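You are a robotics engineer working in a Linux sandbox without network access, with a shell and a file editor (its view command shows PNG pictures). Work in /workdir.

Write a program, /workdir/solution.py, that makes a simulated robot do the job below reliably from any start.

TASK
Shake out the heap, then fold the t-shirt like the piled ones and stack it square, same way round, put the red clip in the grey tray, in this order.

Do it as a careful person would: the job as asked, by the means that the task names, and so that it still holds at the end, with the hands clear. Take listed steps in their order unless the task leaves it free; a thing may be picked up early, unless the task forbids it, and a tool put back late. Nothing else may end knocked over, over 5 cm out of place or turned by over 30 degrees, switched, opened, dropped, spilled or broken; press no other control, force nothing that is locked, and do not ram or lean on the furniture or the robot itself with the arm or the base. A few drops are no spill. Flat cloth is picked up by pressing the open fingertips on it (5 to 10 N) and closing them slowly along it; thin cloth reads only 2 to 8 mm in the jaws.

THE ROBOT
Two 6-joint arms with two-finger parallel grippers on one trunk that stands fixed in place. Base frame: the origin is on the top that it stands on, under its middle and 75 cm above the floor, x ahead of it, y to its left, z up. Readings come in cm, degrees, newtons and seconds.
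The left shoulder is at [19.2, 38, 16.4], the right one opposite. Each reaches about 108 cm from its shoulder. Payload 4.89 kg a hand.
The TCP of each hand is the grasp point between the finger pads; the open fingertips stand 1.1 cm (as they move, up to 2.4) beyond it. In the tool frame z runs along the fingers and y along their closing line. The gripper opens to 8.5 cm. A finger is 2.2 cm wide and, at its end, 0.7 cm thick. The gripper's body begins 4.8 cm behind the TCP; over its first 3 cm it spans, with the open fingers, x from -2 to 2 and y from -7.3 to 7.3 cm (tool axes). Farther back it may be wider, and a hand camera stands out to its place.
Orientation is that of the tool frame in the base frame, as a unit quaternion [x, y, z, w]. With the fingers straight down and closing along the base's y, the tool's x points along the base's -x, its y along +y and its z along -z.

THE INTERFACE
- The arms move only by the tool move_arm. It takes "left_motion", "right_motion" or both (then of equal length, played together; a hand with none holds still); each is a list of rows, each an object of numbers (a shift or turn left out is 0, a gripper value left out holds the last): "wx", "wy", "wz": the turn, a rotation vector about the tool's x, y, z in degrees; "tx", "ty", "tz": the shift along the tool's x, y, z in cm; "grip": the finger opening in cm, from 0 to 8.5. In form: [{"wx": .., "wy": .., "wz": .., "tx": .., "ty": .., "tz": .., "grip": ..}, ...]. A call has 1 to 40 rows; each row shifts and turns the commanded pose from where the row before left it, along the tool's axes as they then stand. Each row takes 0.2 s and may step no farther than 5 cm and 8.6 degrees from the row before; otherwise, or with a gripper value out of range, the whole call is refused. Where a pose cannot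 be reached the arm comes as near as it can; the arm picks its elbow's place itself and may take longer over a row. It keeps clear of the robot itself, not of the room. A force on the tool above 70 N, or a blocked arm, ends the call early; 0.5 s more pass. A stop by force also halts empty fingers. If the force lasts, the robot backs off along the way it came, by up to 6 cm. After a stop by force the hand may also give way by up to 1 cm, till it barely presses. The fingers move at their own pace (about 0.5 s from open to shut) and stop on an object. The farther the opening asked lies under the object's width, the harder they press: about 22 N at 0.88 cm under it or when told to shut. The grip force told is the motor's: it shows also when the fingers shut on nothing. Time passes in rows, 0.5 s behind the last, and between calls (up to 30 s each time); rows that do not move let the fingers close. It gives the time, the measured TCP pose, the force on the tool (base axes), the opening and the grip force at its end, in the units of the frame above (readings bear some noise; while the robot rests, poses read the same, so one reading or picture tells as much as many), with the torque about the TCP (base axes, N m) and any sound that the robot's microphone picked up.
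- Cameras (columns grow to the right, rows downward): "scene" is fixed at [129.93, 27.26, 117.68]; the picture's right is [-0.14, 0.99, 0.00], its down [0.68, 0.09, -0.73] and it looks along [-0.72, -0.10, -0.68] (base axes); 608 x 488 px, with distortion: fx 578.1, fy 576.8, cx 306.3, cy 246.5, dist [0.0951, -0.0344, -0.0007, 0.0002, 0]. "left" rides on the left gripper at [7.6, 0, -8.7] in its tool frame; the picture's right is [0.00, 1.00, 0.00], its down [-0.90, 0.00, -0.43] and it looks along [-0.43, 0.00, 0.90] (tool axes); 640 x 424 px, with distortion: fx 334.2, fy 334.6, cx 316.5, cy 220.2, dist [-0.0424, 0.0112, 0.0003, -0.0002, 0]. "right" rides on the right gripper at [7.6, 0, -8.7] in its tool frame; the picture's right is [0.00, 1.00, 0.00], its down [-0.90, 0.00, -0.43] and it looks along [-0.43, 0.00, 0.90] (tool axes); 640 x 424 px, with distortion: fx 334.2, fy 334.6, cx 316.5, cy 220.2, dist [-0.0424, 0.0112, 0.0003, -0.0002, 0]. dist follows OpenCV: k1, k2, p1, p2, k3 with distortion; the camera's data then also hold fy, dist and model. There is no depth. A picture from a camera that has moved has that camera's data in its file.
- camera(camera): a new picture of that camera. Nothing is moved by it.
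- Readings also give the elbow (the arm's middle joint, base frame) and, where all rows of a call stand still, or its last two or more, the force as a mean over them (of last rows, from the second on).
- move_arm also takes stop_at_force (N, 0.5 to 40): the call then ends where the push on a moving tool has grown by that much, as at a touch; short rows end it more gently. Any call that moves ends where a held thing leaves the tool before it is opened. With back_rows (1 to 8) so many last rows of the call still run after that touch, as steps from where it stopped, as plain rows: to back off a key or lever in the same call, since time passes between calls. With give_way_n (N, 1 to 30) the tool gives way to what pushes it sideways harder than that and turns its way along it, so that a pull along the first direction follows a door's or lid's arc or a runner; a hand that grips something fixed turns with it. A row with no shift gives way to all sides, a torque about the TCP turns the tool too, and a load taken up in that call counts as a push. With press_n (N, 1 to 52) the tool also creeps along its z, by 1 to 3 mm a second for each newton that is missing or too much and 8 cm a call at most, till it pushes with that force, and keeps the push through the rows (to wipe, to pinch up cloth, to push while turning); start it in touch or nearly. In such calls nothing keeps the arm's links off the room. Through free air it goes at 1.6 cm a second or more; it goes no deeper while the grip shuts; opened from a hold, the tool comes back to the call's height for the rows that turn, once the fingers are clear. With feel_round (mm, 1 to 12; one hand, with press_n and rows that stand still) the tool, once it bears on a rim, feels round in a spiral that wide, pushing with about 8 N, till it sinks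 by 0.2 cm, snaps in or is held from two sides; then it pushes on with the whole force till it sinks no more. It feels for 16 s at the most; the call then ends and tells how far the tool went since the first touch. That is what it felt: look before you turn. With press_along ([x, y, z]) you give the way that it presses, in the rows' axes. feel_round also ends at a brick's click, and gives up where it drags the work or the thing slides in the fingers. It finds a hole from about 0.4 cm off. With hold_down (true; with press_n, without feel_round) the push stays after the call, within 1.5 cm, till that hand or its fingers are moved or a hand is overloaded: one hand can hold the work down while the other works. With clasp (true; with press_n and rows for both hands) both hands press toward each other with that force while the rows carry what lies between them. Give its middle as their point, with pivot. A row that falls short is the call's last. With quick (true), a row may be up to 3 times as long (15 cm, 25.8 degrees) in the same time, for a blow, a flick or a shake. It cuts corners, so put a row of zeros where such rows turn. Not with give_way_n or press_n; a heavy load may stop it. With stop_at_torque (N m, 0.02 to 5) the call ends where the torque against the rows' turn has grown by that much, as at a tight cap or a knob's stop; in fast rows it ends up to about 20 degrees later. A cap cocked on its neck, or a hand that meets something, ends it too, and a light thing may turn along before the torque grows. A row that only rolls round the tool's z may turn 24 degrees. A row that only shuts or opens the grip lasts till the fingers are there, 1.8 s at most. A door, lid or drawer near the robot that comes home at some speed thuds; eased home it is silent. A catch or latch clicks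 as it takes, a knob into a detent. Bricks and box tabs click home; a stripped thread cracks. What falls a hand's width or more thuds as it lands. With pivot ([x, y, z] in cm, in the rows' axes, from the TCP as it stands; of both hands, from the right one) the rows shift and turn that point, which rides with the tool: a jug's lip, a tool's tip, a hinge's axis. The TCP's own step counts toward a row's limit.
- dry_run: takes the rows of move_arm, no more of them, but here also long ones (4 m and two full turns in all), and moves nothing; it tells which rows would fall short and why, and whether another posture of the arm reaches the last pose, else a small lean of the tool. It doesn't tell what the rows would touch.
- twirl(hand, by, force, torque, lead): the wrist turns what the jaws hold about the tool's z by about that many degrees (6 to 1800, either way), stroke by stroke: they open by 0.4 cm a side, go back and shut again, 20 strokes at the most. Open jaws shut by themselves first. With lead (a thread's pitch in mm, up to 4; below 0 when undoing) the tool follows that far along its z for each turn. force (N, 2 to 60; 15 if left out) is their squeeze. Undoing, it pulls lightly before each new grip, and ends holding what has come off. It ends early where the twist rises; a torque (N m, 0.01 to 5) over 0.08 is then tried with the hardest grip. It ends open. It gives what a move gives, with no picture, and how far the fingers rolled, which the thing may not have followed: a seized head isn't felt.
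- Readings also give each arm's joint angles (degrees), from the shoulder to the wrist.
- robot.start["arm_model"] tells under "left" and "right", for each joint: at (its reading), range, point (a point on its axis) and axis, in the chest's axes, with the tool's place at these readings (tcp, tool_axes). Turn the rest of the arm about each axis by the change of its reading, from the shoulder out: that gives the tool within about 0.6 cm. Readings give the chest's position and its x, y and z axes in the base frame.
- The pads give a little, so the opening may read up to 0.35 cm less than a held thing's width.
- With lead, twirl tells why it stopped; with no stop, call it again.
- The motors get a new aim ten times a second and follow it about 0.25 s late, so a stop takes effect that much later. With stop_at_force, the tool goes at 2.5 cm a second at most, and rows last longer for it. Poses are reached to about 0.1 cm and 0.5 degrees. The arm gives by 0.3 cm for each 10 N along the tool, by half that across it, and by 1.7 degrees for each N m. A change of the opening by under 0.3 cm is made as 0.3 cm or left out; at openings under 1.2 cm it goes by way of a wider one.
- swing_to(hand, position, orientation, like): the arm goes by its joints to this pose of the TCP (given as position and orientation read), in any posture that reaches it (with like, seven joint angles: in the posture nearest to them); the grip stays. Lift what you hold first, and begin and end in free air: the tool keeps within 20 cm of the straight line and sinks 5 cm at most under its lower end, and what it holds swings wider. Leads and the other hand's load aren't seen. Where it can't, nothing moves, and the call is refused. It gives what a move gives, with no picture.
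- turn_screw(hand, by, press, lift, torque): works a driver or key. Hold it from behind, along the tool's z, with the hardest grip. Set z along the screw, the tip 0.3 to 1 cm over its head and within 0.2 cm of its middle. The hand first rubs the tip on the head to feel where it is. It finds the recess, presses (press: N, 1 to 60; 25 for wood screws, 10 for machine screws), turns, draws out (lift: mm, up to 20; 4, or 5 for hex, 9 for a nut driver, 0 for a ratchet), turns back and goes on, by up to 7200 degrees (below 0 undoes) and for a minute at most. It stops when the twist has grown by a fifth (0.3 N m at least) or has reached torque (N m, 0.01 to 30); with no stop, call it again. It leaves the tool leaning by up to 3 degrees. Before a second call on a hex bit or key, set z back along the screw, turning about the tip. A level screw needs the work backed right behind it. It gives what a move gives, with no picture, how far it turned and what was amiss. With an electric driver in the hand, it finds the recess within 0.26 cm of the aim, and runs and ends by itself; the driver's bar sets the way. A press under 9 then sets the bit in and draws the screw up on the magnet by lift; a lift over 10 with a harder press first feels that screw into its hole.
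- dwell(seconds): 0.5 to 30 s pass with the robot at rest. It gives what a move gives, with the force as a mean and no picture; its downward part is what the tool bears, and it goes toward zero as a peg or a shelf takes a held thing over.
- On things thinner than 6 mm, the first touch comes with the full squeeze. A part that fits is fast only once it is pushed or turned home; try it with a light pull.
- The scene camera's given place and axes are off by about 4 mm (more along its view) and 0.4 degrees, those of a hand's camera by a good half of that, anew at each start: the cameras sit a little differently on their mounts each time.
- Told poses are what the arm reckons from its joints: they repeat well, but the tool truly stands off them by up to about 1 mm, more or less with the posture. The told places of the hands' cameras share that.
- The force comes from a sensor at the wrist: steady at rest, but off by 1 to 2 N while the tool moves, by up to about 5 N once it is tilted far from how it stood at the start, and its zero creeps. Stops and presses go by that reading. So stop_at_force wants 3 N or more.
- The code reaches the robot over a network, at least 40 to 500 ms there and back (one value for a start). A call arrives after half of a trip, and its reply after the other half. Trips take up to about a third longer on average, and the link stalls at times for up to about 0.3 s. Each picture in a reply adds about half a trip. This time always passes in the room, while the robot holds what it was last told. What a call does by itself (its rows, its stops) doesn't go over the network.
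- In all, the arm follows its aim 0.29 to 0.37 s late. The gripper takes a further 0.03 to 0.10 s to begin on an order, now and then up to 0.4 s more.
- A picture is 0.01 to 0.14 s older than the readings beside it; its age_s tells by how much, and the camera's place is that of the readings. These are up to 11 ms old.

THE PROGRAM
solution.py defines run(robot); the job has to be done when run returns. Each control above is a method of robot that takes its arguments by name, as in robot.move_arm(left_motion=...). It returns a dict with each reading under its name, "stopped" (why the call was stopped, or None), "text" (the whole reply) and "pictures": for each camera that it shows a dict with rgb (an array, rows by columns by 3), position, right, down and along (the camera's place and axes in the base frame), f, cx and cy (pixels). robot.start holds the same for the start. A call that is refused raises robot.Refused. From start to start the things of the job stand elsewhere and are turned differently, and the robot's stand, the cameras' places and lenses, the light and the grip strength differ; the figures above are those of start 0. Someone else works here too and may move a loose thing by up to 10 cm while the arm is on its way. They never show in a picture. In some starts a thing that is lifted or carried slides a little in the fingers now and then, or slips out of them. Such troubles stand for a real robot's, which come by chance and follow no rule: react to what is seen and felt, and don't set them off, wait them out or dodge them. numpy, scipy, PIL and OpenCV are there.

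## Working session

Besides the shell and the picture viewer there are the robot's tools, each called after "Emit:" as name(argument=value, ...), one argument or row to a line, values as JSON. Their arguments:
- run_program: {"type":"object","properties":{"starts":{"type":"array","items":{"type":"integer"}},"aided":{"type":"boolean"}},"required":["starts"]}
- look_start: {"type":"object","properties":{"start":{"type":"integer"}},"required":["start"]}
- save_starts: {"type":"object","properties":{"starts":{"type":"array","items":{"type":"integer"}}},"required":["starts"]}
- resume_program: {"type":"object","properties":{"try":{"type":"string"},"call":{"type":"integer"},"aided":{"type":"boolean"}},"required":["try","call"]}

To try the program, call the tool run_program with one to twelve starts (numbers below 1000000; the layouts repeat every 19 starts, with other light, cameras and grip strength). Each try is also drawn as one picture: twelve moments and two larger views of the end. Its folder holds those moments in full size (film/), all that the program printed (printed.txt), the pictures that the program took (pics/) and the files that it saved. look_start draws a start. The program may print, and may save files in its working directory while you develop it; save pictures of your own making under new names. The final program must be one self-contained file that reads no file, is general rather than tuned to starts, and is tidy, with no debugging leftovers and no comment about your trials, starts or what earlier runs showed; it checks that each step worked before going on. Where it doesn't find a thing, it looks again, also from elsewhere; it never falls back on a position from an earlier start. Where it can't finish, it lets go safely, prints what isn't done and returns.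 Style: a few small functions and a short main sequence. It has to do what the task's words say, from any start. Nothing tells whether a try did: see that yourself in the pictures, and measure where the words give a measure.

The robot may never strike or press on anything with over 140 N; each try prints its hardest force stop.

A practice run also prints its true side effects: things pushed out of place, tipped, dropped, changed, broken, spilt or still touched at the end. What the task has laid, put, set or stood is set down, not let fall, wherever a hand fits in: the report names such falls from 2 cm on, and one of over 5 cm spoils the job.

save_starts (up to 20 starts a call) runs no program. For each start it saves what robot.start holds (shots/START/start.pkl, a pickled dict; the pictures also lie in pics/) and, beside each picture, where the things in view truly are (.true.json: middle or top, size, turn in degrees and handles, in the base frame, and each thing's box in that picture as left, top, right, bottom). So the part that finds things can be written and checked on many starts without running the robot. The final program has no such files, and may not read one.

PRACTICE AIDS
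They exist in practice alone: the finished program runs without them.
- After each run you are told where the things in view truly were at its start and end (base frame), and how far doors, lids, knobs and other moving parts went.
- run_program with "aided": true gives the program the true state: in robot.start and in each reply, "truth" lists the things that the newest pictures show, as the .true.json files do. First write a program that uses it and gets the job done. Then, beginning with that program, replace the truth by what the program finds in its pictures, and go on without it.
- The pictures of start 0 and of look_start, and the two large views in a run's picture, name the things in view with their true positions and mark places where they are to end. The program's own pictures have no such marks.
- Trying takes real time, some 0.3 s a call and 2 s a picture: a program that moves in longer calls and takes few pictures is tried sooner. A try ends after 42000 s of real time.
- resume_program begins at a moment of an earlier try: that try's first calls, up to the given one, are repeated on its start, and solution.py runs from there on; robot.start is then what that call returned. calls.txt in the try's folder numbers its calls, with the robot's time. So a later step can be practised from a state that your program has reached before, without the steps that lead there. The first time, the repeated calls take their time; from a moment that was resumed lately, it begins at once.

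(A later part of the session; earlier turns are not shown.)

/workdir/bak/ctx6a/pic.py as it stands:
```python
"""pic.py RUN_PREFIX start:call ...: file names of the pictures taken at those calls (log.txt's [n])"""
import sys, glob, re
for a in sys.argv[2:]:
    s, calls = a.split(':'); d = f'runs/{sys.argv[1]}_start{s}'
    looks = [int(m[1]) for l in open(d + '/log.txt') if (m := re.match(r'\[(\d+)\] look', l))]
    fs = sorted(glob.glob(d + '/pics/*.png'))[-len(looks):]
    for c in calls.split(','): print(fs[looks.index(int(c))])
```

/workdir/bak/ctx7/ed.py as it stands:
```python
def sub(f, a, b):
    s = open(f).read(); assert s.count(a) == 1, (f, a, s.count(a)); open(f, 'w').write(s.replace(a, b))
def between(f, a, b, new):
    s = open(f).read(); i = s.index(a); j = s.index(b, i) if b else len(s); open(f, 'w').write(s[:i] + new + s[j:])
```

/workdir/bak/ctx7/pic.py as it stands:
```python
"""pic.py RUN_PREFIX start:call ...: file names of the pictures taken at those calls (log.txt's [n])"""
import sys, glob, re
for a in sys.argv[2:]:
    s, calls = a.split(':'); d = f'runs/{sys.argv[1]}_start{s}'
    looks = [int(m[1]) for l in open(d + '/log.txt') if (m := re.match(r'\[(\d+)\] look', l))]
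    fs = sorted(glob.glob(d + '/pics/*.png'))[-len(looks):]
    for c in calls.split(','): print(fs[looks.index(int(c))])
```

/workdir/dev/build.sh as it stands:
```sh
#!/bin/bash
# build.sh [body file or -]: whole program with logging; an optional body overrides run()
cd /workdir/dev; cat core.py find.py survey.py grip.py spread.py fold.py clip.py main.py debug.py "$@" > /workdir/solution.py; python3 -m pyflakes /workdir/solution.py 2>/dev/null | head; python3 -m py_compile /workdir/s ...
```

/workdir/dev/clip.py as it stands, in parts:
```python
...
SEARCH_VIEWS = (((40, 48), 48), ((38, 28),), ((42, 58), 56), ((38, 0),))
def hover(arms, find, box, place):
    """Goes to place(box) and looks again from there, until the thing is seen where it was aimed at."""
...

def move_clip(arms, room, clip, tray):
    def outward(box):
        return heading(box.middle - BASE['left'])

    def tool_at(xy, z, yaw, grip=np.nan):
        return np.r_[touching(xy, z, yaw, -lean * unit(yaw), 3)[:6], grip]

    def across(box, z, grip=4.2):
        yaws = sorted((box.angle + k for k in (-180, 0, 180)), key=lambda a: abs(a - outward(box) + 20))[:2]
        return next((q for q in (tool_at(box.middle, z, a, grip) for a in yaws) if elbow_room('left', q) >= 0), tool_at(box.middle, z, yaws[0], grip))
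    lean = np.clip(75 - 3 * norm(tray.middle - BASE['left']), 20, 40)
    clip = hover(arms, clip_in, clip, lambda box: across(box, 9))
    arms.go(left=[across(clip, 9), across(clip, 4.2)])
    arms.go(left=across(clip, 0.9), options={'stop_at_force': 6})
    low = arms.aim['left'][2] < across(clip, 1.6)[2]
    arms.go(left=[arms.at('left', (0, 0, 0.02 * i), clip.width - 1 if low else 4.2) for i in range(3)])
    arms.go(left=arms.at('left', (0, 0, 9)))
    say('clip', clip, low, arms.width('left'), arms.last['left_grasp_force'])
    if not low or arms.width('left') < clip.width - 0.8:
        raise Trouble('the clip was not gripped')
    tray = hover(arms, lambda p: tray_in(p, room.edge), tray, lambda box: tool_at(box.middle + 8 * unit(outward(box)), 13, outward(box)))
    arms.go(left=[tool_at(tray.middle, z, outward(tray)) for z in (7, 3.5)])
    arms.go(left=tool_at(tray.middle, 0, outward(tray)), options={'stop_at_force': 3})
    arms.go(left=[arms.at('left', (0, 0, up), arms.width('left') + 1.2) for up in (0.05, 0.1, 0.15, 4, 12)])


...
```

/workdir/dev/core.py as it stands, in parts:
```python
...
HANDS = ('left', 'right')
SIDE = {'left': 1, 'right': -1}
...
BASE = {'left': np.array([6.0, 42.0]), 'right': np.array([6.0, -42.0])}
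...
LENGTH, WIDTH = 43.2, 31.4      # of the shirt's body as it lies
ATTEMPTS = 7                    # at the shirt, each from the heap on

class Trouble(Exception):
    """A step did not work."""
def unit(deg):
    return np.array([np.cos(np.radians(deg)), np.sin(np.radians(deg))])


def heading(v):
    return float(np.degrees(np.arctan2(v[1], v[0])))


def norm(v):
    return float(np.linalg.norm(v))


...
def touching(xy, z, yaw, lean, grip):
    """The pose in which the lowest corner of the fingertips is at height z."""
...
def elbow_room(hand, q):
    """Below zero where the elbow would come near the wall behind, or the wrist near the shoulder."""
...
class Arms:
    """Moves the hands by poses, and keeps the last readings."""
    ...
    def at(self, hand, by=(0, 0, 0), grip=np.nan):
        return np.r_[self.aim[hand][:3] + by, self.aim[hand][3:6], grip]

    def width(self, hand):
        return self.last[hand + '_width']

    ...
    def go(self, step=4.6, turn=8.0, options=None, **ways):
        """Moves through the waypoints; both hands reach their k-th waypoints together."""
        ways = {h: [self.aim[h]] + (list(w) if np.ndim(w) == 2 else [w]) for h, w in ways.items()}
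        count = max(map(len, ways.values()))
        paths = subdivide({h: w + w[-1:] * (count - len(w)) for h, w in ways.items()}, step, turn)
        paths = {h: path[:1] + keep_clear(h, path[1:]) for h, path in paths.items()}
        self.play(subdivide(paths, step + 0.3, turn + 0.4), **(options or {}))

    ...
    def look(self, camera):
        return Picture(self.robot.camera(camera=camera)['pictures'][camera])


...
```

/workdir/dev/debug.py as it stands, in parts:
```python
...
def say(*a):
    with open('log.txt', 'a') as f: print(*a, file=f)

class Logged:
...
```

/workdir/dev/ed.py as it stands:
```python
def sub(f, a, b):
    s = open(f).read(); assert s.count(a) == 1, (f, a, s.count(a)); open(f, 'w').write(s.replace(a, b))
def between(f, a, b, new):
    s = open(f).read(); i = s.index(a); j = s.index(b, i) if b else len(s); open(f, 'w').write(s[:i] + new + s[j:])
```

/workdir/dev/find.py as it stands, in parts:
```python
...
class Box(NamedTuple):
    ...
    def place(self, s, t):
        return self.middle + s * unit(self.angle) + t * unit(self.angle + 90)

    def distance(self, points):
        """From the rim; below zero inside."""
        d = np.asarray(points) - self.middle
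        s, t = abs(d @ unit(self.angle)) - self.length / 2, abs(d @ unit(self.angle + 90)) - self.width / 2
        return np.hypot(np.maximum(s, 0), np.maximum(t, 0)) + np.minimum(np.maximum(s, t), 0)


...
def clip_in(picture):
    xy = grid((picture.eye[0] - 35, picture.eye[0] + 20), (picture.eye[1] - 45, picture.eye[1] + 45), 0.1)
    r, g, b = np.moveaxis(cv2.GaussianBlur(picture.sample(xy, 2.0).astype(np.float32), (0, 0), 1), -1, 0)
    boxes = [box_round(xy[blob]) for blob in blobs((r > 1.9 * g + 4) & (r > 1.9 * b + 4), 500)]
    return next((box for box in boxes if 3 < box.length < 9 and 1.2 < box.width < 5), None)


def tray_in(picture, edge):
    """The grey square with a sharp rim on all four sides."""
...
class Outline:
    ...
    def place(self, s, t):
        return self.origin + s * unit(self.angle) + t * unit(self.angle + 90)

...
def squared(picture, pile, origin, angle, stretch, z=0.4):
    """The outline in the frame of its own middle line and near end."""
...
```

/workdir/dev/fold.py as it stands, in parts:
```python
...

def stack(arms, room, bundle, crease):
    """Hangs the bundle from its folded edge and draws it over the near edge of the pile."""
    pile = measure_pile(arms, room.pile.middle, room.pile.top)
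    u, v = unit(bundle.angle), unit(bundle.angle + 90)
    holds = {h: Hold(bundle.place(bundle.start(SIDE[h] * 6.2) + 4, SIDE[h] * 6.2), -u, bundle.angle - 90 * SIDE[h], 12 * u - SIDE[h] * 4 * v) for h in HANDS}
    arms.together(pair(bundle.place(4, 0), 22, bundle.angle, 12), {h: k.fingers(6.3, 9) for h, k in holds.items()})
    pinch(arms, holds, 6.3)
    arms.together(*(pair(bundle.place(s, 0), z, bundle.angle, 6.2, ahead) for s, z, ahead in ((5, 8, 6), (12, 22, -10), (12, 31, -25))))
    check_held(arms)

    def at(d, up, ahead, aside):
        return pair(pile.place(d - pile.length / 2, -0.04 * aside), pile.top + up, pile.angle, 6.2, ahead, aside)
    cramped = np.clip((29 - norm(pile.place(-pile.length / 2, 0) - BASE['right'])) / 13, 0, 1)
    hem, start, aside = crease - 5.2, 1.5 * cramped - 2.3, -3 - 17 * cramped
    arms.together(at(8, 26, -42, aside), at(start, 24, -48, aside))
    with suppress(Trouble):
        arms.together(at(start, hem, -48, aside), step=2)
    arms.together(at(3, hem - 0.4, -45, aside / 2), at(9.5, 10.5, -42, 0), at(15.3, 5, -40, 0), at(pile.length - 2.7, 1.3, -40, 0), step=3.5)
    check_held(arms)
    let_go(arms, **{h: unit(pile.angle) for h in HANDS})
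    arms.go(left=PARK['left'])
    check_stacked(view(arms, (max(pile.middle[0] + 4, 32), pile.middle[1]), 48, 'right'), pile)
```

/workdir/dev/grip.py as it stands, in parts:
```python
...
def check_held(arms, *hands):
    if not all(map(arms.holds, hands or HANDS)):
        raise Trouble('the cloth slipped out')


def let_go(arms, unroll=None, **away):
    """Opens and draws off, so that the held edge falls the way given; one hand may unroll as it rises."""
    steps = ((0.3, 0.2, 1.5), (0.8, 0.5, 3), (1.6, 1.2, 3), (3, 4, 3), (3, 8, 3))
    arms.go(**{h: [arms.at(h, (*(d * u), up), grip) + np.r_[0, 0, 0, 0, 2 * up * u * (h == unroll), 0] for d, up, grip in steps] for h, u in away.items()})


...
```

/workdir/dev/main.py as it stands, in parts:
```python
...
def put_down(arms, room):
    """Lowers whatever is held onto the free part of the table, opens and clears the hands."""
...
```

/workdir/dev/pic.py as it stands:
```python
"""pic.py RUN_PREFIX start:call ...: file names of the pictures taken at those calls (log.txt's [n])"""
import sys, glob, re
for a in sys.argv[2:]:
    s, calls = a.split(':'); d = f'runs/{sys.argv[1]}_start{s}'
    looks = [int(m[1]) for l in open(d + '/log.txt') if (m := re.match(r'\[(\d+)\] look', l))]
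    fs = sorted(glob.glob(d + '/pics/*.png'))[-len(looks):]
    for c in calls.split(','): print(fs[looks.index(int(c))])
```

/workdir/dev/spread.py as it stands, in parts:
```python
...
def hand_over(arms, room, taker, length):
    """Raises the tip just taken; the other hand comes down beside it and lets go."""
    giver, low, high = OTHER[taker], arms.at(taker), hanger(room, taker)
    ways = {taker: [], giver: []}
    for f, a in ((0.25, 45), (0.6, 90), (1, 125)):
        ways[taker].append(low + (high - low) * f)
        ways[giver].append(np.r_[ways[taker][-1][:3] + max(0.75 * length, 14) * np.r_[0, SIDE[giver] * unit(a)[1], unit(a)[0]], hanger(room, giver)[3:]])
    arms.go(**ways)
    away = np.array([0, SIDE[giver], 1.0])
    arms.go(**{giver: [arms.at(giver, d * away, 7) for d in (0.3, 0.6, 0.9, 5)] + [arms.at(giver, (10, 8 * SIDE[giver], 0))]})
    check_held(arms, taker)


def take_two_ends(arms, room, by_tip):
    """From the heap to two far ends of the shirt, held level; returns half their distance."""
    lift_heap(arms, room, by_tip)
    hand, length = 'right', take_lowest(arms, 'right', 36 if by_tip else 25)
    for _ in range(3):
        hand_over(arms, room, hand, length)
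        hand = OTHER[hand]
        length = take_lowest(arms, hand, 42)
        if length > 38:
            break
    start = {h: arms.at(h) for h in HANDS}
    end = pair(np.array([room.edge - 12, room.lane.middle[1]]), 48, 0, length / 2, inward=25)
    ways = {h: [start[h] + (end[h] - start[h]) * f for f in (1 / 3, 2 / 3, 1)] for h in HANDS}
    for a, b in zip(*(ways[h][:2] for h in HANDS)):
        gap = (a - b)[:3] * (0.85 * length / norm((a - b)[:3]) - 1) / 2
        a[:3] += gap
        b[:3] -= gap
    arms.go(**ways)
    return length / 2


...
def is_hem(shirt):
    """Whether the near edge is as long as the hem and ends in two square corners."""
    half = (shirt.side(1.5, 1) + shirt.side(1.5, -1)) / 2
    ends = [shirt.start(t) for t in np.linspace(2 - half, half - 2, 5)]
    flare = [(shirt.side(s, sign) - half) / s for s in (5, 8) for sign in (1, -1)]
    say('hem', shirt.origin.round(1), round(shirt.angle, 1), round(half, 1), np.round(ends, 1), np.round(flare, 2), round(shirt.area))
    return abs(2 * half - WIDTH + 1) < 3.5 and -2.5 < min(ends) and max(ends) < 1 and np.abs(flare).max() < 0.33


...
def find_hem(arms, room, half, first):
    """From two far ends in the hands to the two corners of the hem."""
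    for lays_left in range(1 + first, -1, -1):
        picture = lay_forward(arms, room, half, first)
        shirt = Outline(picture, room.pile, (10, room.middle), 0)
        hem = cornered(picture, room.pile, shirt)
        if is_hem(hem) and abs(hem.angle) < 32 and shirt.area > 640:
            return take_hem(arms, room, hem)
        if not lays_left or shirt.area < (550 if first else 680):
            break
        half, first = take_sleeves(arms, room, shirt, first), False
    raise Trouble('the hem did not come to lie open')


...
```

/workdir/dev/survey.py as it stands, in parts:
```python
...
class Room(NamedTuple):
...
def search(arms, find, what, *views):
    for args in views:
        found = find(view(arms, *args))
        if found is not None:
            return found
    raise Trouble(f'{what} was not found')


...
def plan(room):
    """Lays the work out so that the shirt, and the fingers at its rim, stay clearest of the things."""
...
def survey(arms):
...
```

View /workdir/view/a.png

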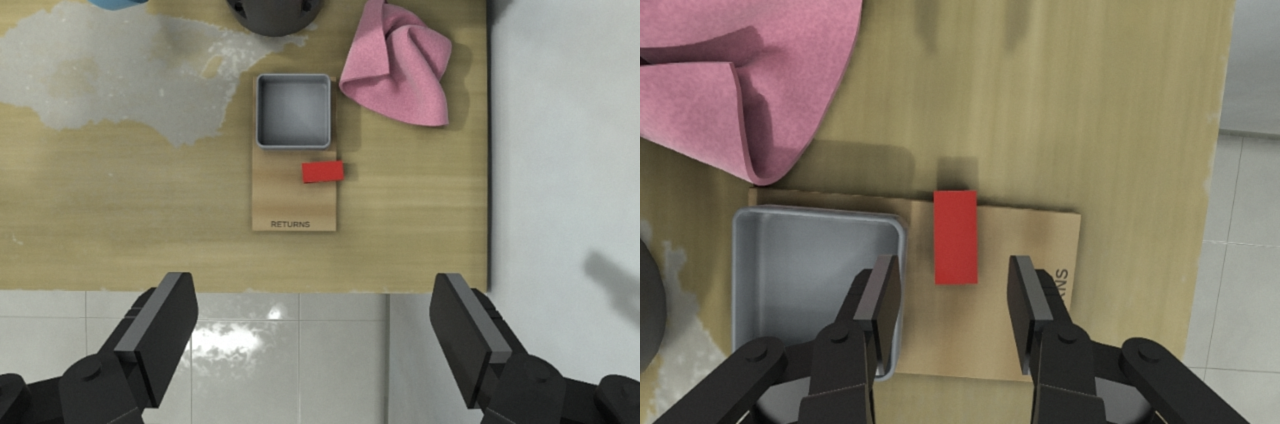

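```bash
cd /workdir; grep -E "^room" runs/047_start99/log.txt; grep -E "^(hem|stretch)" runs/047_start99/log.txt | cut -c1-120; grep -B7 -A4 "^trouble" runs/047_start97/log.txt | cut -c1-130; python3 dev/orth.py 4 8 52 -18 40 0.17 0.5 $(python3 dev/pic.py 047 99:49,103,116,162,175,226,239,285,331,344,403,416)
```

```text
room 45.4 [ 26.7 -20.7] [13.6 21.6 17.4  4.5] (array([11. , 10.5]), 0) 17.5
hem [37.7 18.5] 1.2 24.7 [-1.  -4.4 -8.4 -5.2 -1. ] [-0.66 -3.82 -0.71 -5.26] 490
stretch 21.7 22.0 [ 0.5 -1.2 -0.4] [ 0.  -0.7  0.6]
hem [31.2 13.4] 22.6 21.8 [ 0.2 -4.4 -6.6 -4.2 -1. ] [-0.32 -0.96 -0.35 -2.05] 596
stretch 19.4 22.0 [ 0.3 -3.2 -0.2] [0.  1.  0.6]
hem [24.9 15.4] 6.9 14.6 [-0.  -0.4 -0.8 -1.  -0. ] [-0.32  0.36 -0.15  0.3 ] 645
stretch 20.4 22.0 [ 1.1 -1.7 -0.4] [-0.1 -0.3  0.2]
hem [35.2 21.4] -8.6 22.0 [-0.2 -7.2 -9.4 -1.  -0. ] [-0.6   0.48 -1.95  0.37] 582
stretch 19.2 22.0 [ 0.2 -3.6 -0.5] [0.  1.8 0.9]
hem [32.9 20.4] -9.1 21.5 [-0.6  1.2 -0.6 -2.4  0.2] [-0.22  0.18 -0.56  0.24] 504
stretch 20.2 22.0 [-0.1 -1.1 -0.1] [0.1 0.1 0.7]
hem [35.  21.5] -8.0 22.1 [-0.6 -6.2 -8.8 -3.  -0. ] [-0.62  0.38 -1.76  0.54] 609
stretch 19.2 22.0 [ 0.3 -1.1  0.7] [0.  0.4 0.3]
hem [37.2 16.1] 3.5 23.8 [-0.2 -2.8 -5.2 -1.4 -0. ] [-0.2  -0.16 -7.23 -7.23] 355
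stretch 19.5 22.0 [ 1.  -1.1 -0.2] [0.1 0.  0.6]
hem [31.6 11.4] 23.4 20.8 [-0.6  0.4  1.4  0.8 -0.2] [ 0.16 -0.72  0.1  -1.  ] 514
stretch 21.0 22.0 [-0.2 -1.   0.4] [ 0.  -0.2  1. ]
hem [36.2 18.3] -2.0 24.0 [ -0.  -10.6  -9.   -5.4  -0.2] [-0.56  0.08 -1.07 -0.75] 585
stretch 20.9 22.0 [ 0.4 -1.2  0.1] [ 0.3 -0.5  0.6]
hem [37.6 15.5] 2.4 25.7 [ -0.2  -1.6 -10.   -4.   -0.2] [-0.34 -2.66 -7.46 -7.46] 477
stretch 21.3 22.0 [ 0.1 -1.4 -0.2] [ 0.2 -0.6  0.7]
hem [29.3 12.8] 25.5 21.2 [-0.2 -5.  -7.  -4.4 -0.4] [-0.36 -0.84 -0.37 -1.33] 691
stretch 18.6 22.0 [ 0.2 -1.7  0.5] [0.1 0.3 0.6]
hem [25.6 13.2] 9.8 14.7 [-0.2 -0.2 -0.2 -0.  -0. ] [-0.02  0.18  0.01  0.19] 666
stretch 13.6 14.2 [ 0.  -0.1  0.5] [0.1 0.8 0.1]
[119] look left
[120] t=263 L39.5,54.1,6.8 F0 w4.19 
[121] t=265 L39.6,54.1,3.5 F0 w4.19 
[122] t=266 L39.6,54.1,3.5 F1 w2.59 
[123] t=268 L39.5,54.1,12.6 F-1 w2.59 
clip Box(middle=array([38.69800949, 54.79401016]), angle=-36.869720458984375, length=5.5800018310546875, width=2.879999876022339, 
[124] t=270 L36.8,50.4,14.3 F-0 w1.82 stopped in row 6 (left hand): the held thing left the tool; the commanded pose is now the 
trouble stopped in row 6 (left hand): the held thing left the tool; the commanded pose is now the measured one
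[125] t=271 L36.8,50.3,16.4 F-1 w1.82 R38.0,-22.0,24.4 F0 w8.48 
[126] t=272 L36.8,50.3,18.4 F-0 w5.06 R38.0,-22.0,25.4 F-0 w4.99 
[127] t=275 L38.0,25.9,27.5 F0 w5.06 
[128] t=278 L43.1,48.0,36.9 F-0 w8.51 R38.0,-22.0,24.4 F-0 w4.99 
```

View /workdir/view/a.png

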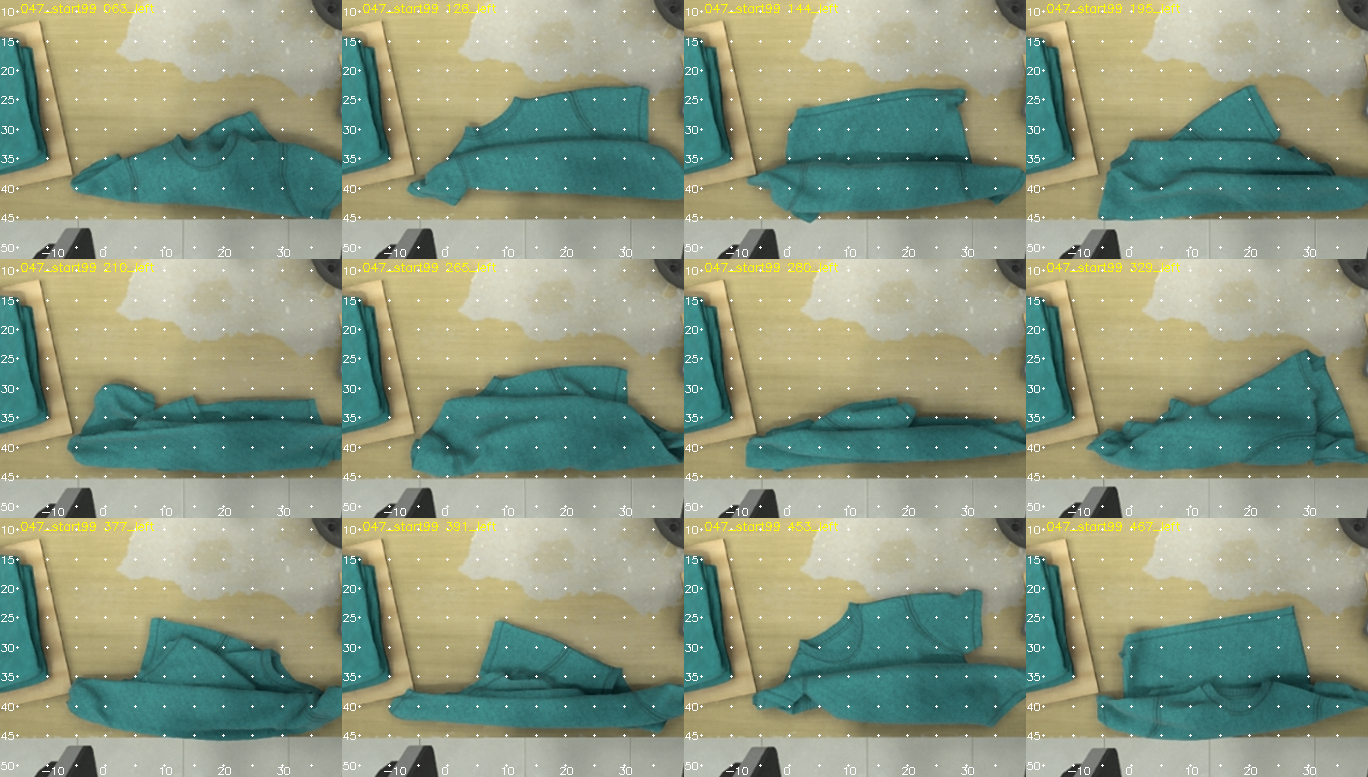

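```bash
cd /workdir/dev; python3 - <<'E'
from ed import *
sub('spread.py', "np.abs(flare).max() < 0.33", "np.abs(flare).max() < 0.4")
sub('spread.py', "abs(hem.angle) < 32 and shirt.area > 640", "abs(hem.angle) < 32 and shirt.area > 600")
sub('core.py', "ATTEMPTS = 7 ", "ATTEMPTS = 9 ")
between('spread.py', "    arms.go(**ways)\n    away =", "def take_two_ends", '''    arms.go(**ways)
    check_held(arms, taker)
    away, clear = np.array([0, SIDE[giver], 1.0]), arms.at(giver, (10, 8 * SIDE[giver], 0))
    clear[1] = np.clip(clear[1], -38, 38)
    arms.go(**{giver: [arms.at(giver, d * away, 7) for d in (0.3, 0.6, 0.9, 4)] + [clear]})
    check_held(arms, taker)


''')
sub('spread.py', "max(0.75 * length, 14) *", "np.clip(0.75 * length, 14, 28) *")
sub('grip.py', '''def let_go(arms, unroll=None, **away):
    """Opens and draws off, so that the held edge falls the way given; one hand may unroll as it rises."""
    steps = ((0.3, 0.2, 1.5), (0.8, 0.5, 3), (1.6, 1.2, 3), (3, 4, 3), (3, 8, 3))
''', '''def let_go(arms, unroll=None, **away):
    """Opens and draws off, so that the held edge falls the way given; one hand may unroll as it rises."""
    steps = ((0.3, 0.2, 1.5), (0.8, 0.5, 3), (1.6, 1.2, 3), (3, 4, 3), (3, 8, 3))
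''')
between('clip.py', "def move_clip(", None, '''def tool_at(xy, z, yaw, lean, grip=np.nan):
    return np.r_[touching(xy, z, yaw, -lean * unit(yaw), 3)[:6], grip]


def outward(box):
    return heading(box.middle - BASE['left'])


def pick_clip(arms, clip, lean, by_ends):
    """Grips the clip by its sides or by its ends and lifts it; returns where it lay."""
    size = clip.length if by_ends else clip.width

    def astride(box, z):
        yaws = sorted((box.angle + 90 * by_ends + k for k in (-360, -180, 0, 180)), key=lambda a: abs(a - outward(box) + 20))[:2]
        poses = [tool_at(box.middle, z, yaw, lean, min(size + 1.5, 8.5)) for yaw in yaws]
        return next((q for q in poses if elbow_room('left', q) >= 0), poses[0])
    clip = hover(arms, clip_in, clip, lambda box: astride(box, 9))
    arms.go(left=[astride(clip, 9), astride(clip, 4.2)])
    arms.go(left=astride(clip, 0.9), options={'stop_at_force': 6})
    low = arms.aim['left'][2] < astride(clip, 1.6)[2]
    arms.go(left=[arms.at('left', (0, 0, 0.02 * i), size - 1 if low else np.nan) for i in range(3)])
    arms.go(left=arms.at('left', (0, 0, 3 if by_ends and low else 9)))
    say('clip', clip, low, arms.width('left'), arms.last['left_grasp_force'])
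    if not low or arms.width('left') < size - 0.8:
        raise Trouble('the clip was not gripped')
    return clip


def set_clip_down(arms, xy, yaw, lean, *heights):
    arms.go(left=[tool_at(xy, z, yaw, lean) for z in heights])
    arms.go(left=tool_at(xy, 0, yaw, lean), options={'stop_at_force': 3})
    arms.go(left=[arms.at('left', (0, 0, up), min(arms.width('left') + 1.2, 8.5)) for up in (0.05, 0.1, 0.15, 4, 12)])


def move_clip(arms, room, clip, tray, by_ends):
    """Puts the clip in the tray or, held by its ends, sets it where the fingers fit beside it."""
    lean = np.clip(75 - 3 * norm(tray.middle - BASE['left']), 20, 40)
    clip = pick_clip(arms, clip, lean, by_ends)
    if by_ends:
        xy = clip.middle + 3.5 * unit(heading(clip.middle - tray.middle))
        set_clip_down(arms, np.minimum(xy, (room.edge - 5, np.inf)), arms.aim['left'][3], lean, 3)
    else:
        tray = hover(arms, lambda p: tray_in(p, room.edge), tray, lambda box: tool_at(box.middle + 8 * unit(outward(box)), 13, outward(box), lean))
        set_clip_down(arms, tray.middle, outward(tray), lean, 7, 3.5)


def stow_clip(arms, room):
    def both(picture):
        clip, tray = clip_in(picture), tray_in(picture, room.edge)
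        return (clip, tray) if clip and tray else None
    failed = by_ends = False
    for attempts_left in range(7, -1, -1):
        clip, tray = search(arms, both, 'the clip or the tray', *SEARCH_VIEWS)
        say('clip and tray', clip, tray)
        if tray.distance(clip.middle) < -2.5:
            return
        hemmed_in = tray.distance([clip.place(s, t) for s in (-1, 1) for t in (-3.3, 3.3)]).min() < 0.3
        by_ends, failed = not by_ends if failed else hemmed_in, False
        try:
            if attempts_left:
                move_clip(arms, room, clip, tray, by_ends)
        except Trouble as trouble:
            print('This attempt at the clip failed:', trouble)
            say('trouble', trouble)
            failed = not arms.last['stopped']
            put_down(arms, room)
    raise Trouble('the clip did not stay in the tray')
''')
sub('fold.py', "    let_go(arms, **{h: unit(pile.angle) for h in HANDS})\n", "    iron_off(arms, unit(pile.angle))\n")
sub('fold.py', "def stack(arms", '''def iron_off(arms, way):
    """Opens a little and draws the upper fingers over the held edge, which unrolls it."""
    steps = ((0.2, 0.2, 0, 1.6), (0.7, 0.3, 3, 2.2), (2.5, 0.3, 10, 2.2), (5, 0.4, 17, 2.2), (6.5, 2.5, 22, 3), (6.5, 9, 22, 3))
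    arms.go(**{h: [arms.at(h, (*(d * way), up), grip) + np.r_[0, 0, 0, 0, lean * way, 0] for d, up, lean, grip in steps] for h in HANDS})


def stack(arms''')
E
cat > b3.py <<'E'
def run(robot):
    arms = Arms(Logged(robot))
    room = plan(Room(50.6, Box(np.array([33.5, -28.4]), 2.4, 21.6, 17.6, 4.7), []))
    bundle = squared(arms.look('left'), room.pile, (31, 9), -1.6, (2, 12), 1.2)
    stack(arms, room, bundle, 22.0)
    arms.look('scene')
E
cp fold.py /tmp/fold_keep.py; sed -i 's/bundle.start(SIDE\[h\] \* 6.2) + 4,/bundle.start(SIDE[h] * 6.2) + 4.5,/; s/k.fingers(6.3, 9)/k.fingers(7, 9)/; s/pinch(arms, holds, 6.3)/pinch(arms, holds, 7)/; s/pile.length - 2.7, 1.3/pile.length - 3.1, 1.3/' fold.py; ./build.sh b3.py; cp /tmp/fold_keep.py fold.py
```

```text
(no output)
```

Emit:
resume_program(
  try="040_start73",
  call=101,
  aided=true,
)

```text
start 73: the program ran to its end; ended at 256 s after 16 calls; force stops 0; side effects: none; picture: runs/048_start73/film.png
truly, at the start (base frame, cm): teal t-shirt middle [26.9, 10.1, 3.7], its own corners (two of the hem, then the upper outer ends) [[18.9, 10.1, 0.2], [26.3, 11.3, 0.1], [31.8, 0.7, 0.1], [21.5, 18.3, 0.1]], the middle of its top edge [35.2, 8.8, 0.5], 19% lying open; red clip middle [36.9, 51.6, 1.5], turned -24.0 degrees; grey tray top [26.9, 43.7, 1.0], turned -94.0 degrees; returns board middle [30.5, 45.0, 0.3], turned 90.0 degrees; clip tray middle [26.9, 43.7, 2.0], turned -94.0 degrees; washcloth middle [17.0, 59.8, 2.2], its own corners [[18.1, 64.6, 0.3], [10.9, 55.8, 0.3], [20.4, 57.7, 3.9], [26.3, 66.8, 0.3]], 28% lying open; folded teal t-shirt middle [33.3, -28.4, 3.7], turned 92.0 degrees; folded teal t-shirt middle [33.3, -27.7, 1.6], turned 90.0 degrees; stock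 board middle [34.0, -27.9, 0.3], turned 91.0 degrees
truly, at the end (base frame, cm): teal t-shirt middle [35.1, -28.1, 6.1], its own corners (two of the hem, then the upper outer ends) [[24.4, -32.7, 5.9], [22.9, -24.7, 6.1], [34.4, -30.2, 5.8], [29.7, -31.3, 6.3]], the middle of its top edge [25.1, -27.3, 6.1], 26% lying open; red clip middle [36.9, 51.6, 1.5], turned -24.0 degrees; grey tray top [26.9, 43.7, 1.0], turned -94.0 degrees; clip tray middle [26.9, 43.7, 2.0], turned -94.0 degrees; folded teal t-shirt middle [33.3, -28.4, 3.7], turned 92.0 degrees; returns board middle [30.5, 45.0, 0.3], turned 90.0 degrees; folded teal t-shirt middle [33.3, -27.7, 1.6], turned 90.0 degrees; stock board middle [34.0, -27.9, 0.3], turned 91.0 degrees; right drawer of the table middle [30.2, 34.0, -9.5], slid to 0.0 (shut 0.0, open 31.0)
truly, parts that move: left drawer of the table slides from 0 (shut) to 310 (open) mm: 0 at the start, 0 to 0 on the way, 0 at the end; right drawer of the table slides from 0 (shut) to 310 (open) mm: 0 at the start, 0 to 0 on the way, 0 at the end; brown mailer left front ear turns from 90 (shut) to 0 (open) degrees: -0 at the start, -0 to -0 on the way, -0 at the end; brown mailer front wall turns from 90 (shut) to 0 (open) degrees: 0 at the start, 0 to 0 on the way, 0 at the end; brown mailer right front ear turns from 90 (shut) to 0 (open) degrees: -0 at the start, -0 to -0 on the way, -0 at the end
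```

```bash
cd /workdir; tail -8 runs/048_start73/log.txt | cut -c1-130; python3 dev/orth.py 3 19 49 -43 -14 0.085 5.5 $(for r in 042 048; do ls runs/${r}_start73/pics/*right.png | tail -1; done)
```

```text
[10] t=243 L22.9,-21.5,23.1 F3 w0.76 R23.3,-34.0,23.1 F2 w0.73 
[11] t=246 L42.6,-21.7,8.0 F3 w0.76 R43.1,-34.2,8.0 F4 w0.76 
[12] t=248 L48.2,-21.4,17.4 F0 w2.97 R48.8,-34.0,17.4 F0 w3.04 
[13] t=251 L38.1,25.9,27.4 F0 w2.97 
[14] t=256 L38.1,25.9,27.4 F-0 w2.97 R40.6,-28.4,36.9 F0 w8.51 
[15] look right [[[24,-33,6],[23,-25,6],[34,-30,6],[30,-31,6]],0.26,[25.1,-27.3,6.1]]
beyond [-0.4  0.8  0.6  1. ]
[16] look scene [[[24,-33,6],[23,-25,6],[34,-30,6],[30,-31,6]],0.26,[25.1,-27.3,6.1]]
```

View /workdir/view/a.png

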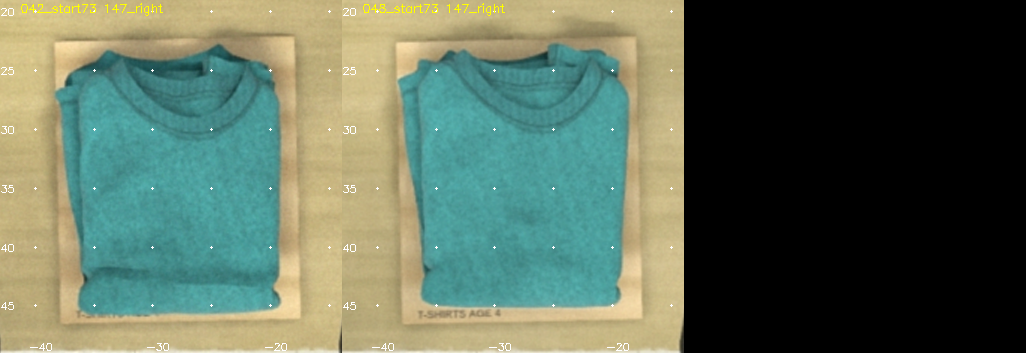

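```bash
cd /workdir/dev; python3 - <<'E'
from ed import *
sub('fold.py', "-0.04 * aside", "0.3 - 0.03 * aside")
sub('fold.py', "pile.length - 2.7, 1.3", "pile.length - 2.8, 1.3")
s=open('clip.py').read().replace('failed = by_ends','missed = by_ends').replace("by_ends, failed = not by_ends if failed else","by_ends, missed = not by_ends if missed else").replace("failed = not arms","missed = not arms"); open('clip.py','w').write(s)
E
cat > b5.py <<'E'
def run(robot):
    arms = Arms(Logged(robot))
    room = survey(arms)
    tray, clip = room.others
    if clip.middle[1] > 52:
        move_clip(arms, room, clip, tray, True)
    stow_clip(arms, room)
    put_down(arms, room)
E
./build.sh b5.py
```

```text
(no output)
```

Emit:
run_program(
  starts=[101,97],
  aided=true,
)

```text
start 101: the program ran to its end; ended at 72 s after 39 calls; force stops 0; side effects: none; picture: runs/049_start101/film.png
truly, at the start (base frame, cm): teal t-shirt middle [26.1, 9.9, 3.7], its own corners (two of the hem, then the upper outer ends) [[34.1, 9.9, 0.2], [26.7, 8.7, 0.1], [21.2, 19.3, 0.1], [31.5, 1.7, 0.1]], the middle of its top edge [17.8, 11.2, 0.5], 19% lying open; red clip middle [33.3, 49.0, 1.6], turned -85.0 degrees; grey tray top [25.3, 45.0, 1.0], turned 90.0 degrees; washcloth middle [17.0, 59.8, 2.2], its own corners [[18.1, 64.6, 0.3], [10.9, 55.8, 0.3], [20.4, 57.7, 3.9], [26.3, 66.8, 0.3]], 28% lying open; clip tray middle [25.3, 45.0, 2.0], turned 90.0 degrees; returns board middle [30.5, 45.0, 0.3], turned 90.0 degrees
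truly, at the end (base frame, cm): teal t-shirt middle [26.1, 9.9, 3.7], its own corners (two of the hem, then the upper outer ends) [[34.1, 9.9, 0.2], [26.7, 8.7, 0.1], [21.2, 19.3, 0.1], [31.5, 1.7, 0.1]], the middle of its top edge [17.8, 11.2, 0.5], 19% lying open; red clip middle [25.0, 45.3, 2.0], turned 10.0 degrees; grey tray top [25.3, 45.0, 1.0], turned 90.0 degrees; folded teal t-shirt middle [30.5, -30.1, 3.7], turned 84.0 degrees; folded teal t-shirt middle [30.7, -28.8, 1.6], turned 82.0 degrees; stock board middle [31.2, -29.7, 0.3], turned 83.0 degrees; returns board middle [30.5, 45.0, 0.3], turned 90.0 degrees; clip tray middle [25.3, 45.0, 2.0], turned 90.0 degrees; right drawer of the table middle [30.2, 34.0, -9.5], slid to 0.0 (shut 0.0, open 31.0)
truly, parts that move: right drawer of the table slides from 0 (shut) to 310 (open) mm: 0 at the start, 0 to 0 on the way, 0 at the end

start 97: the program ran to its end; ended at 91 s after 49 calls; force stops 0; side effects: none; picture: runs/049_start97/film.png
truly, at the start (base frame, cm): teal t-shirt middle [26.1, 14.9, 3.7], its own corners (two of the hem, then the upper outer ends) [[34.1, 14.9, 0.2], [26.7, 13.7, 0.1], [21.2, 24.3, 0.1], [31.5, 6.7, 0.1]], the middle of its top edge [17.8, 16.2, 0.5], 19% lying open; red clip middle [38.9, 54.7, 1.6], turned 143.0 degrees; grey tray top [25.0, 45.5, 1.0], turned 104.0 degrees; returns board middle [30.1, 46.8, 0.3], turned 104.0 degrees; clip tray middle [25.0, 45.5, 2.0], turned 104.0 degrees; folded teal t-shirt middle [28.3, -23.0, 3.7], turned 79.0 degrees; washcloth middle [17.0, 64.8, 2.2], its own corners [[18.1, 69.6, 0.3], [10.9, 60.8, 0.3], [20.4, 62.7, 3.9], [26.3, 71.8, 0.3]], 28% lying open; right drawer of the table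 middle [30.2, 39.0, -9.5], slid to 0.0 (shut 0.0, open 31.0); folded teal t-shirt middle [28.7, -21.9, 1.6], turned 76.0 degrees; stock board middle [29.2, -22.7, 0.3], turned 77.0 degrees
truly, at the end (base frame, cm): teal t-shirt middle [26.1, 14.9, 3.7], its own corners (two of the hem, then the upper outer ends) [[34.1, 14.9, 0.2], [26.7, 13.7, 0.1], [21.2, 24.3, 0.1], [31.5, 6.7, 0.1]], the middle of its top edge [17.8, 16.2, 0.5], 19% lying open; red clip middle [25.6, 45.8, 2.0], turned -169.0 degrees; grey tray top [25.0, 45.5, 1.0], turned 104.0 degrees; folded teal t-shirt middle [28.3, -23.0, 3.7], turned 79.0 degrees; folded teal t-shirt middle [28.7, -21.9, 1.6], turned 76.0 degrees; stock board middle [29.2, -22.7, 0.3], turned 77.0 degrees; clip tray middle [25.0, 45.5, 2.0], turned 104.0 degrees; returns board middle [30.1, 46.8, 0.3], turned 104.0 degrees; left drawer of the table middle [30.2, -21.0, -9.5], slid to 0.0 (shut 0.0, open 31.0); right drawer of the table middle [30.2, 39.0, -9.5], slid to 0.0 (shut 0.0, open 31.0)
truly, parts that move: right drawer of the table slides from 0 (shut) to 310 (open) mm: 0 at the start, 0 to 0 on the way, 0 at the end; left drawer of the table slides from 0 (shut) to 310 (open) mm: 0 at the start, 0 to 0 on the way, 0 at the end
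This attempt at the clip failed: stopped in row 8 (left hand): the held thing left the tool; the commanded pose is now the measured one
```

```bash
cd /workdir; sed -n '/^room/,$p' runs/049_start101/log.txt | grep -v "look\|score" | cut -c1-125 | head -30
```

```text
room 50.4 [ 30.6 -30.2] [-5.9 21.9 17.8  4.7] (array([11.,  9.]), 0) 9.0
[11] t=21 L43.1,48.0,37.0 F1 w8.51 R38.0,-22.1,24.4 F0 w8.51 
clip and tray Box(middle=array([33.16817474, 48.73985672]), angle=-85.48596477508545, length=5.614109039306641, width=2.72310
[13] t=24 L33.9,48.8,11.7 F2 w7.10 
[15] t=26 L34.1,48.9,6.8 F1 w7.10 
[16] t=28 L34.1,49.0,3.6 F2 w7.10 
[17] t=30 L34.1,49.0,3.7 F2 w5.60 
[18] t=30 L34.1,48.9,6.6 F1 w5.60 
clip Box(middle=array([33.32390976, 48.81488037]), angle=-83.65991497039795, length=5.79765510559082, width=2.749744892120361
[19] t=32 L37.2,50.5,5.7 F1 w5.60 
[20] t=33 L37.2,50.5,3.6 F2 w5.60 stopped in row 1 (left hand): the force on the tool changed by as much as was asked; the c
[21] t=36 L37.2,50.5,15.6 F1 w6.75 
[22] t=40 L43.1,48.0,36.9 F1 w8.51 R38.0,-22.1,24.5 F0 w8.51 
clip and tray Box(middle=array([36.29206848, 50.19517517]), angle=-85.23643350601196, length=5.572354793548584, width=2.69897
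[24] t=44 L36.3,49.3,11.7 F-1 w4.22 
[26] t=46 L36.3,49.5,6.9 F-0 w4.22 
[27] t=48 L36.3,49.5,3.6 F-1 w4.22 
[28] t=50 L36.3,49.5,3.6 F0 w2.59 
[29] t=51 L36.3,49.5,12.7 F-1 w2.59 
clip Box(middle=array([36.21521759, 50.37481308]), angle=-85.42606163024902, length=5.829379081726074, width=2.70735120773315
[30] t=55 L34.0,45.9,15.7 F0 w2.59 
[32] t=57 L25.8,45.4,6.1 F1 w2.59 
[33] t=59 L25.8,45.4,4.3 F1 w2.59 stopped in row 1 (left hand): the force on the tool changed by as much as was asked; the c
[34] t=61 L25.9,45.4,16.3 F0 w3.84 
[35] t=66 L43.2,48.1,36.9 F1 w8.51 R38.0,-22.1,24.5 F0 w8.51 
clip and tray Box(middle=array([24.81189156, 45.08864212]), angle=9.46255874633789, length=5.803280830383301, width=2.7947809
[37] t=68 L43.1,48.0,36.8 F1 w8.51 R38.0,-22.1,24.5 F0 w8.51 
[38] t=69 L43.1,48.1,37.9 F1 w4.99 R38.0,-22.1,25.5 F-0 w5.06 
[39] t=72 L38.0,26.1,27.5 F0 w4.99 
```

```bash
cd /workdir; ls; ls dev; cat dev/final.sh; cat dev/build.sh
```

```text
__pycache__
bak
dev
pics
runs
shots
solution.py
start0
view
b1.py
b2.py
b3.py
b4.py
b5.py
build.sh
clip.py
coll.py
core.py
crop.py
debug.py
e1.py
e2.py
e3.py
e4.py
e5.py
e6.py
e7.py
e8.py
ed.py
exp.py
faces.pkl
final.sh
finals.py
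find.py
fold.py
grip.py
kin.py
layouts.py
lib.py
lib_old.py
main.py
mk.sh
mock.py
mont.py
off.py
orth.py
pic.py
see.sh
seq.py
sim.py
spread.py
survey.py
t1.py
t10.py
t11.py
t2.py
t3.py
t4.py
t5.py
t6.py
t7.py
t8.py
t9.py
tops.py
truth030.py
#!/bin/bash
# the tidy program: no logging
cd /workdir/dev; cat core.py find.py survey.py grip.py spread.py fold.py clip.py main.py | grep -vE '^\s*say\(' | sed 's/Arms(Logged(robot))/Arms(robot)/' | python3 -c "
import sys,re; print(re.sub(r'\n{4,}', '\n\n\n', sys.stdin.read()).rstrip())" > /workdir/solution.py
python3 -m pyflakes /workdir/solution.py; python3 -m py_compile /workdir/solution.py; wc /workdir/solution.py; grep -n "say\|Logged" /workdir/solution.py
#!/bin/bash
# build.sh [body file or -]: whole program with logging; an optional body overrides run()
cd /workdir/dev; cat core.py find.py survey.py grip.py spread.py fold.py clip.py main.py debug.py "$@" > /workdir/solution.py; python3 -m pyflakes /workdir/solution.py 2>/dev/null | head; python3 -m py_compile /workdir/solution.py
```

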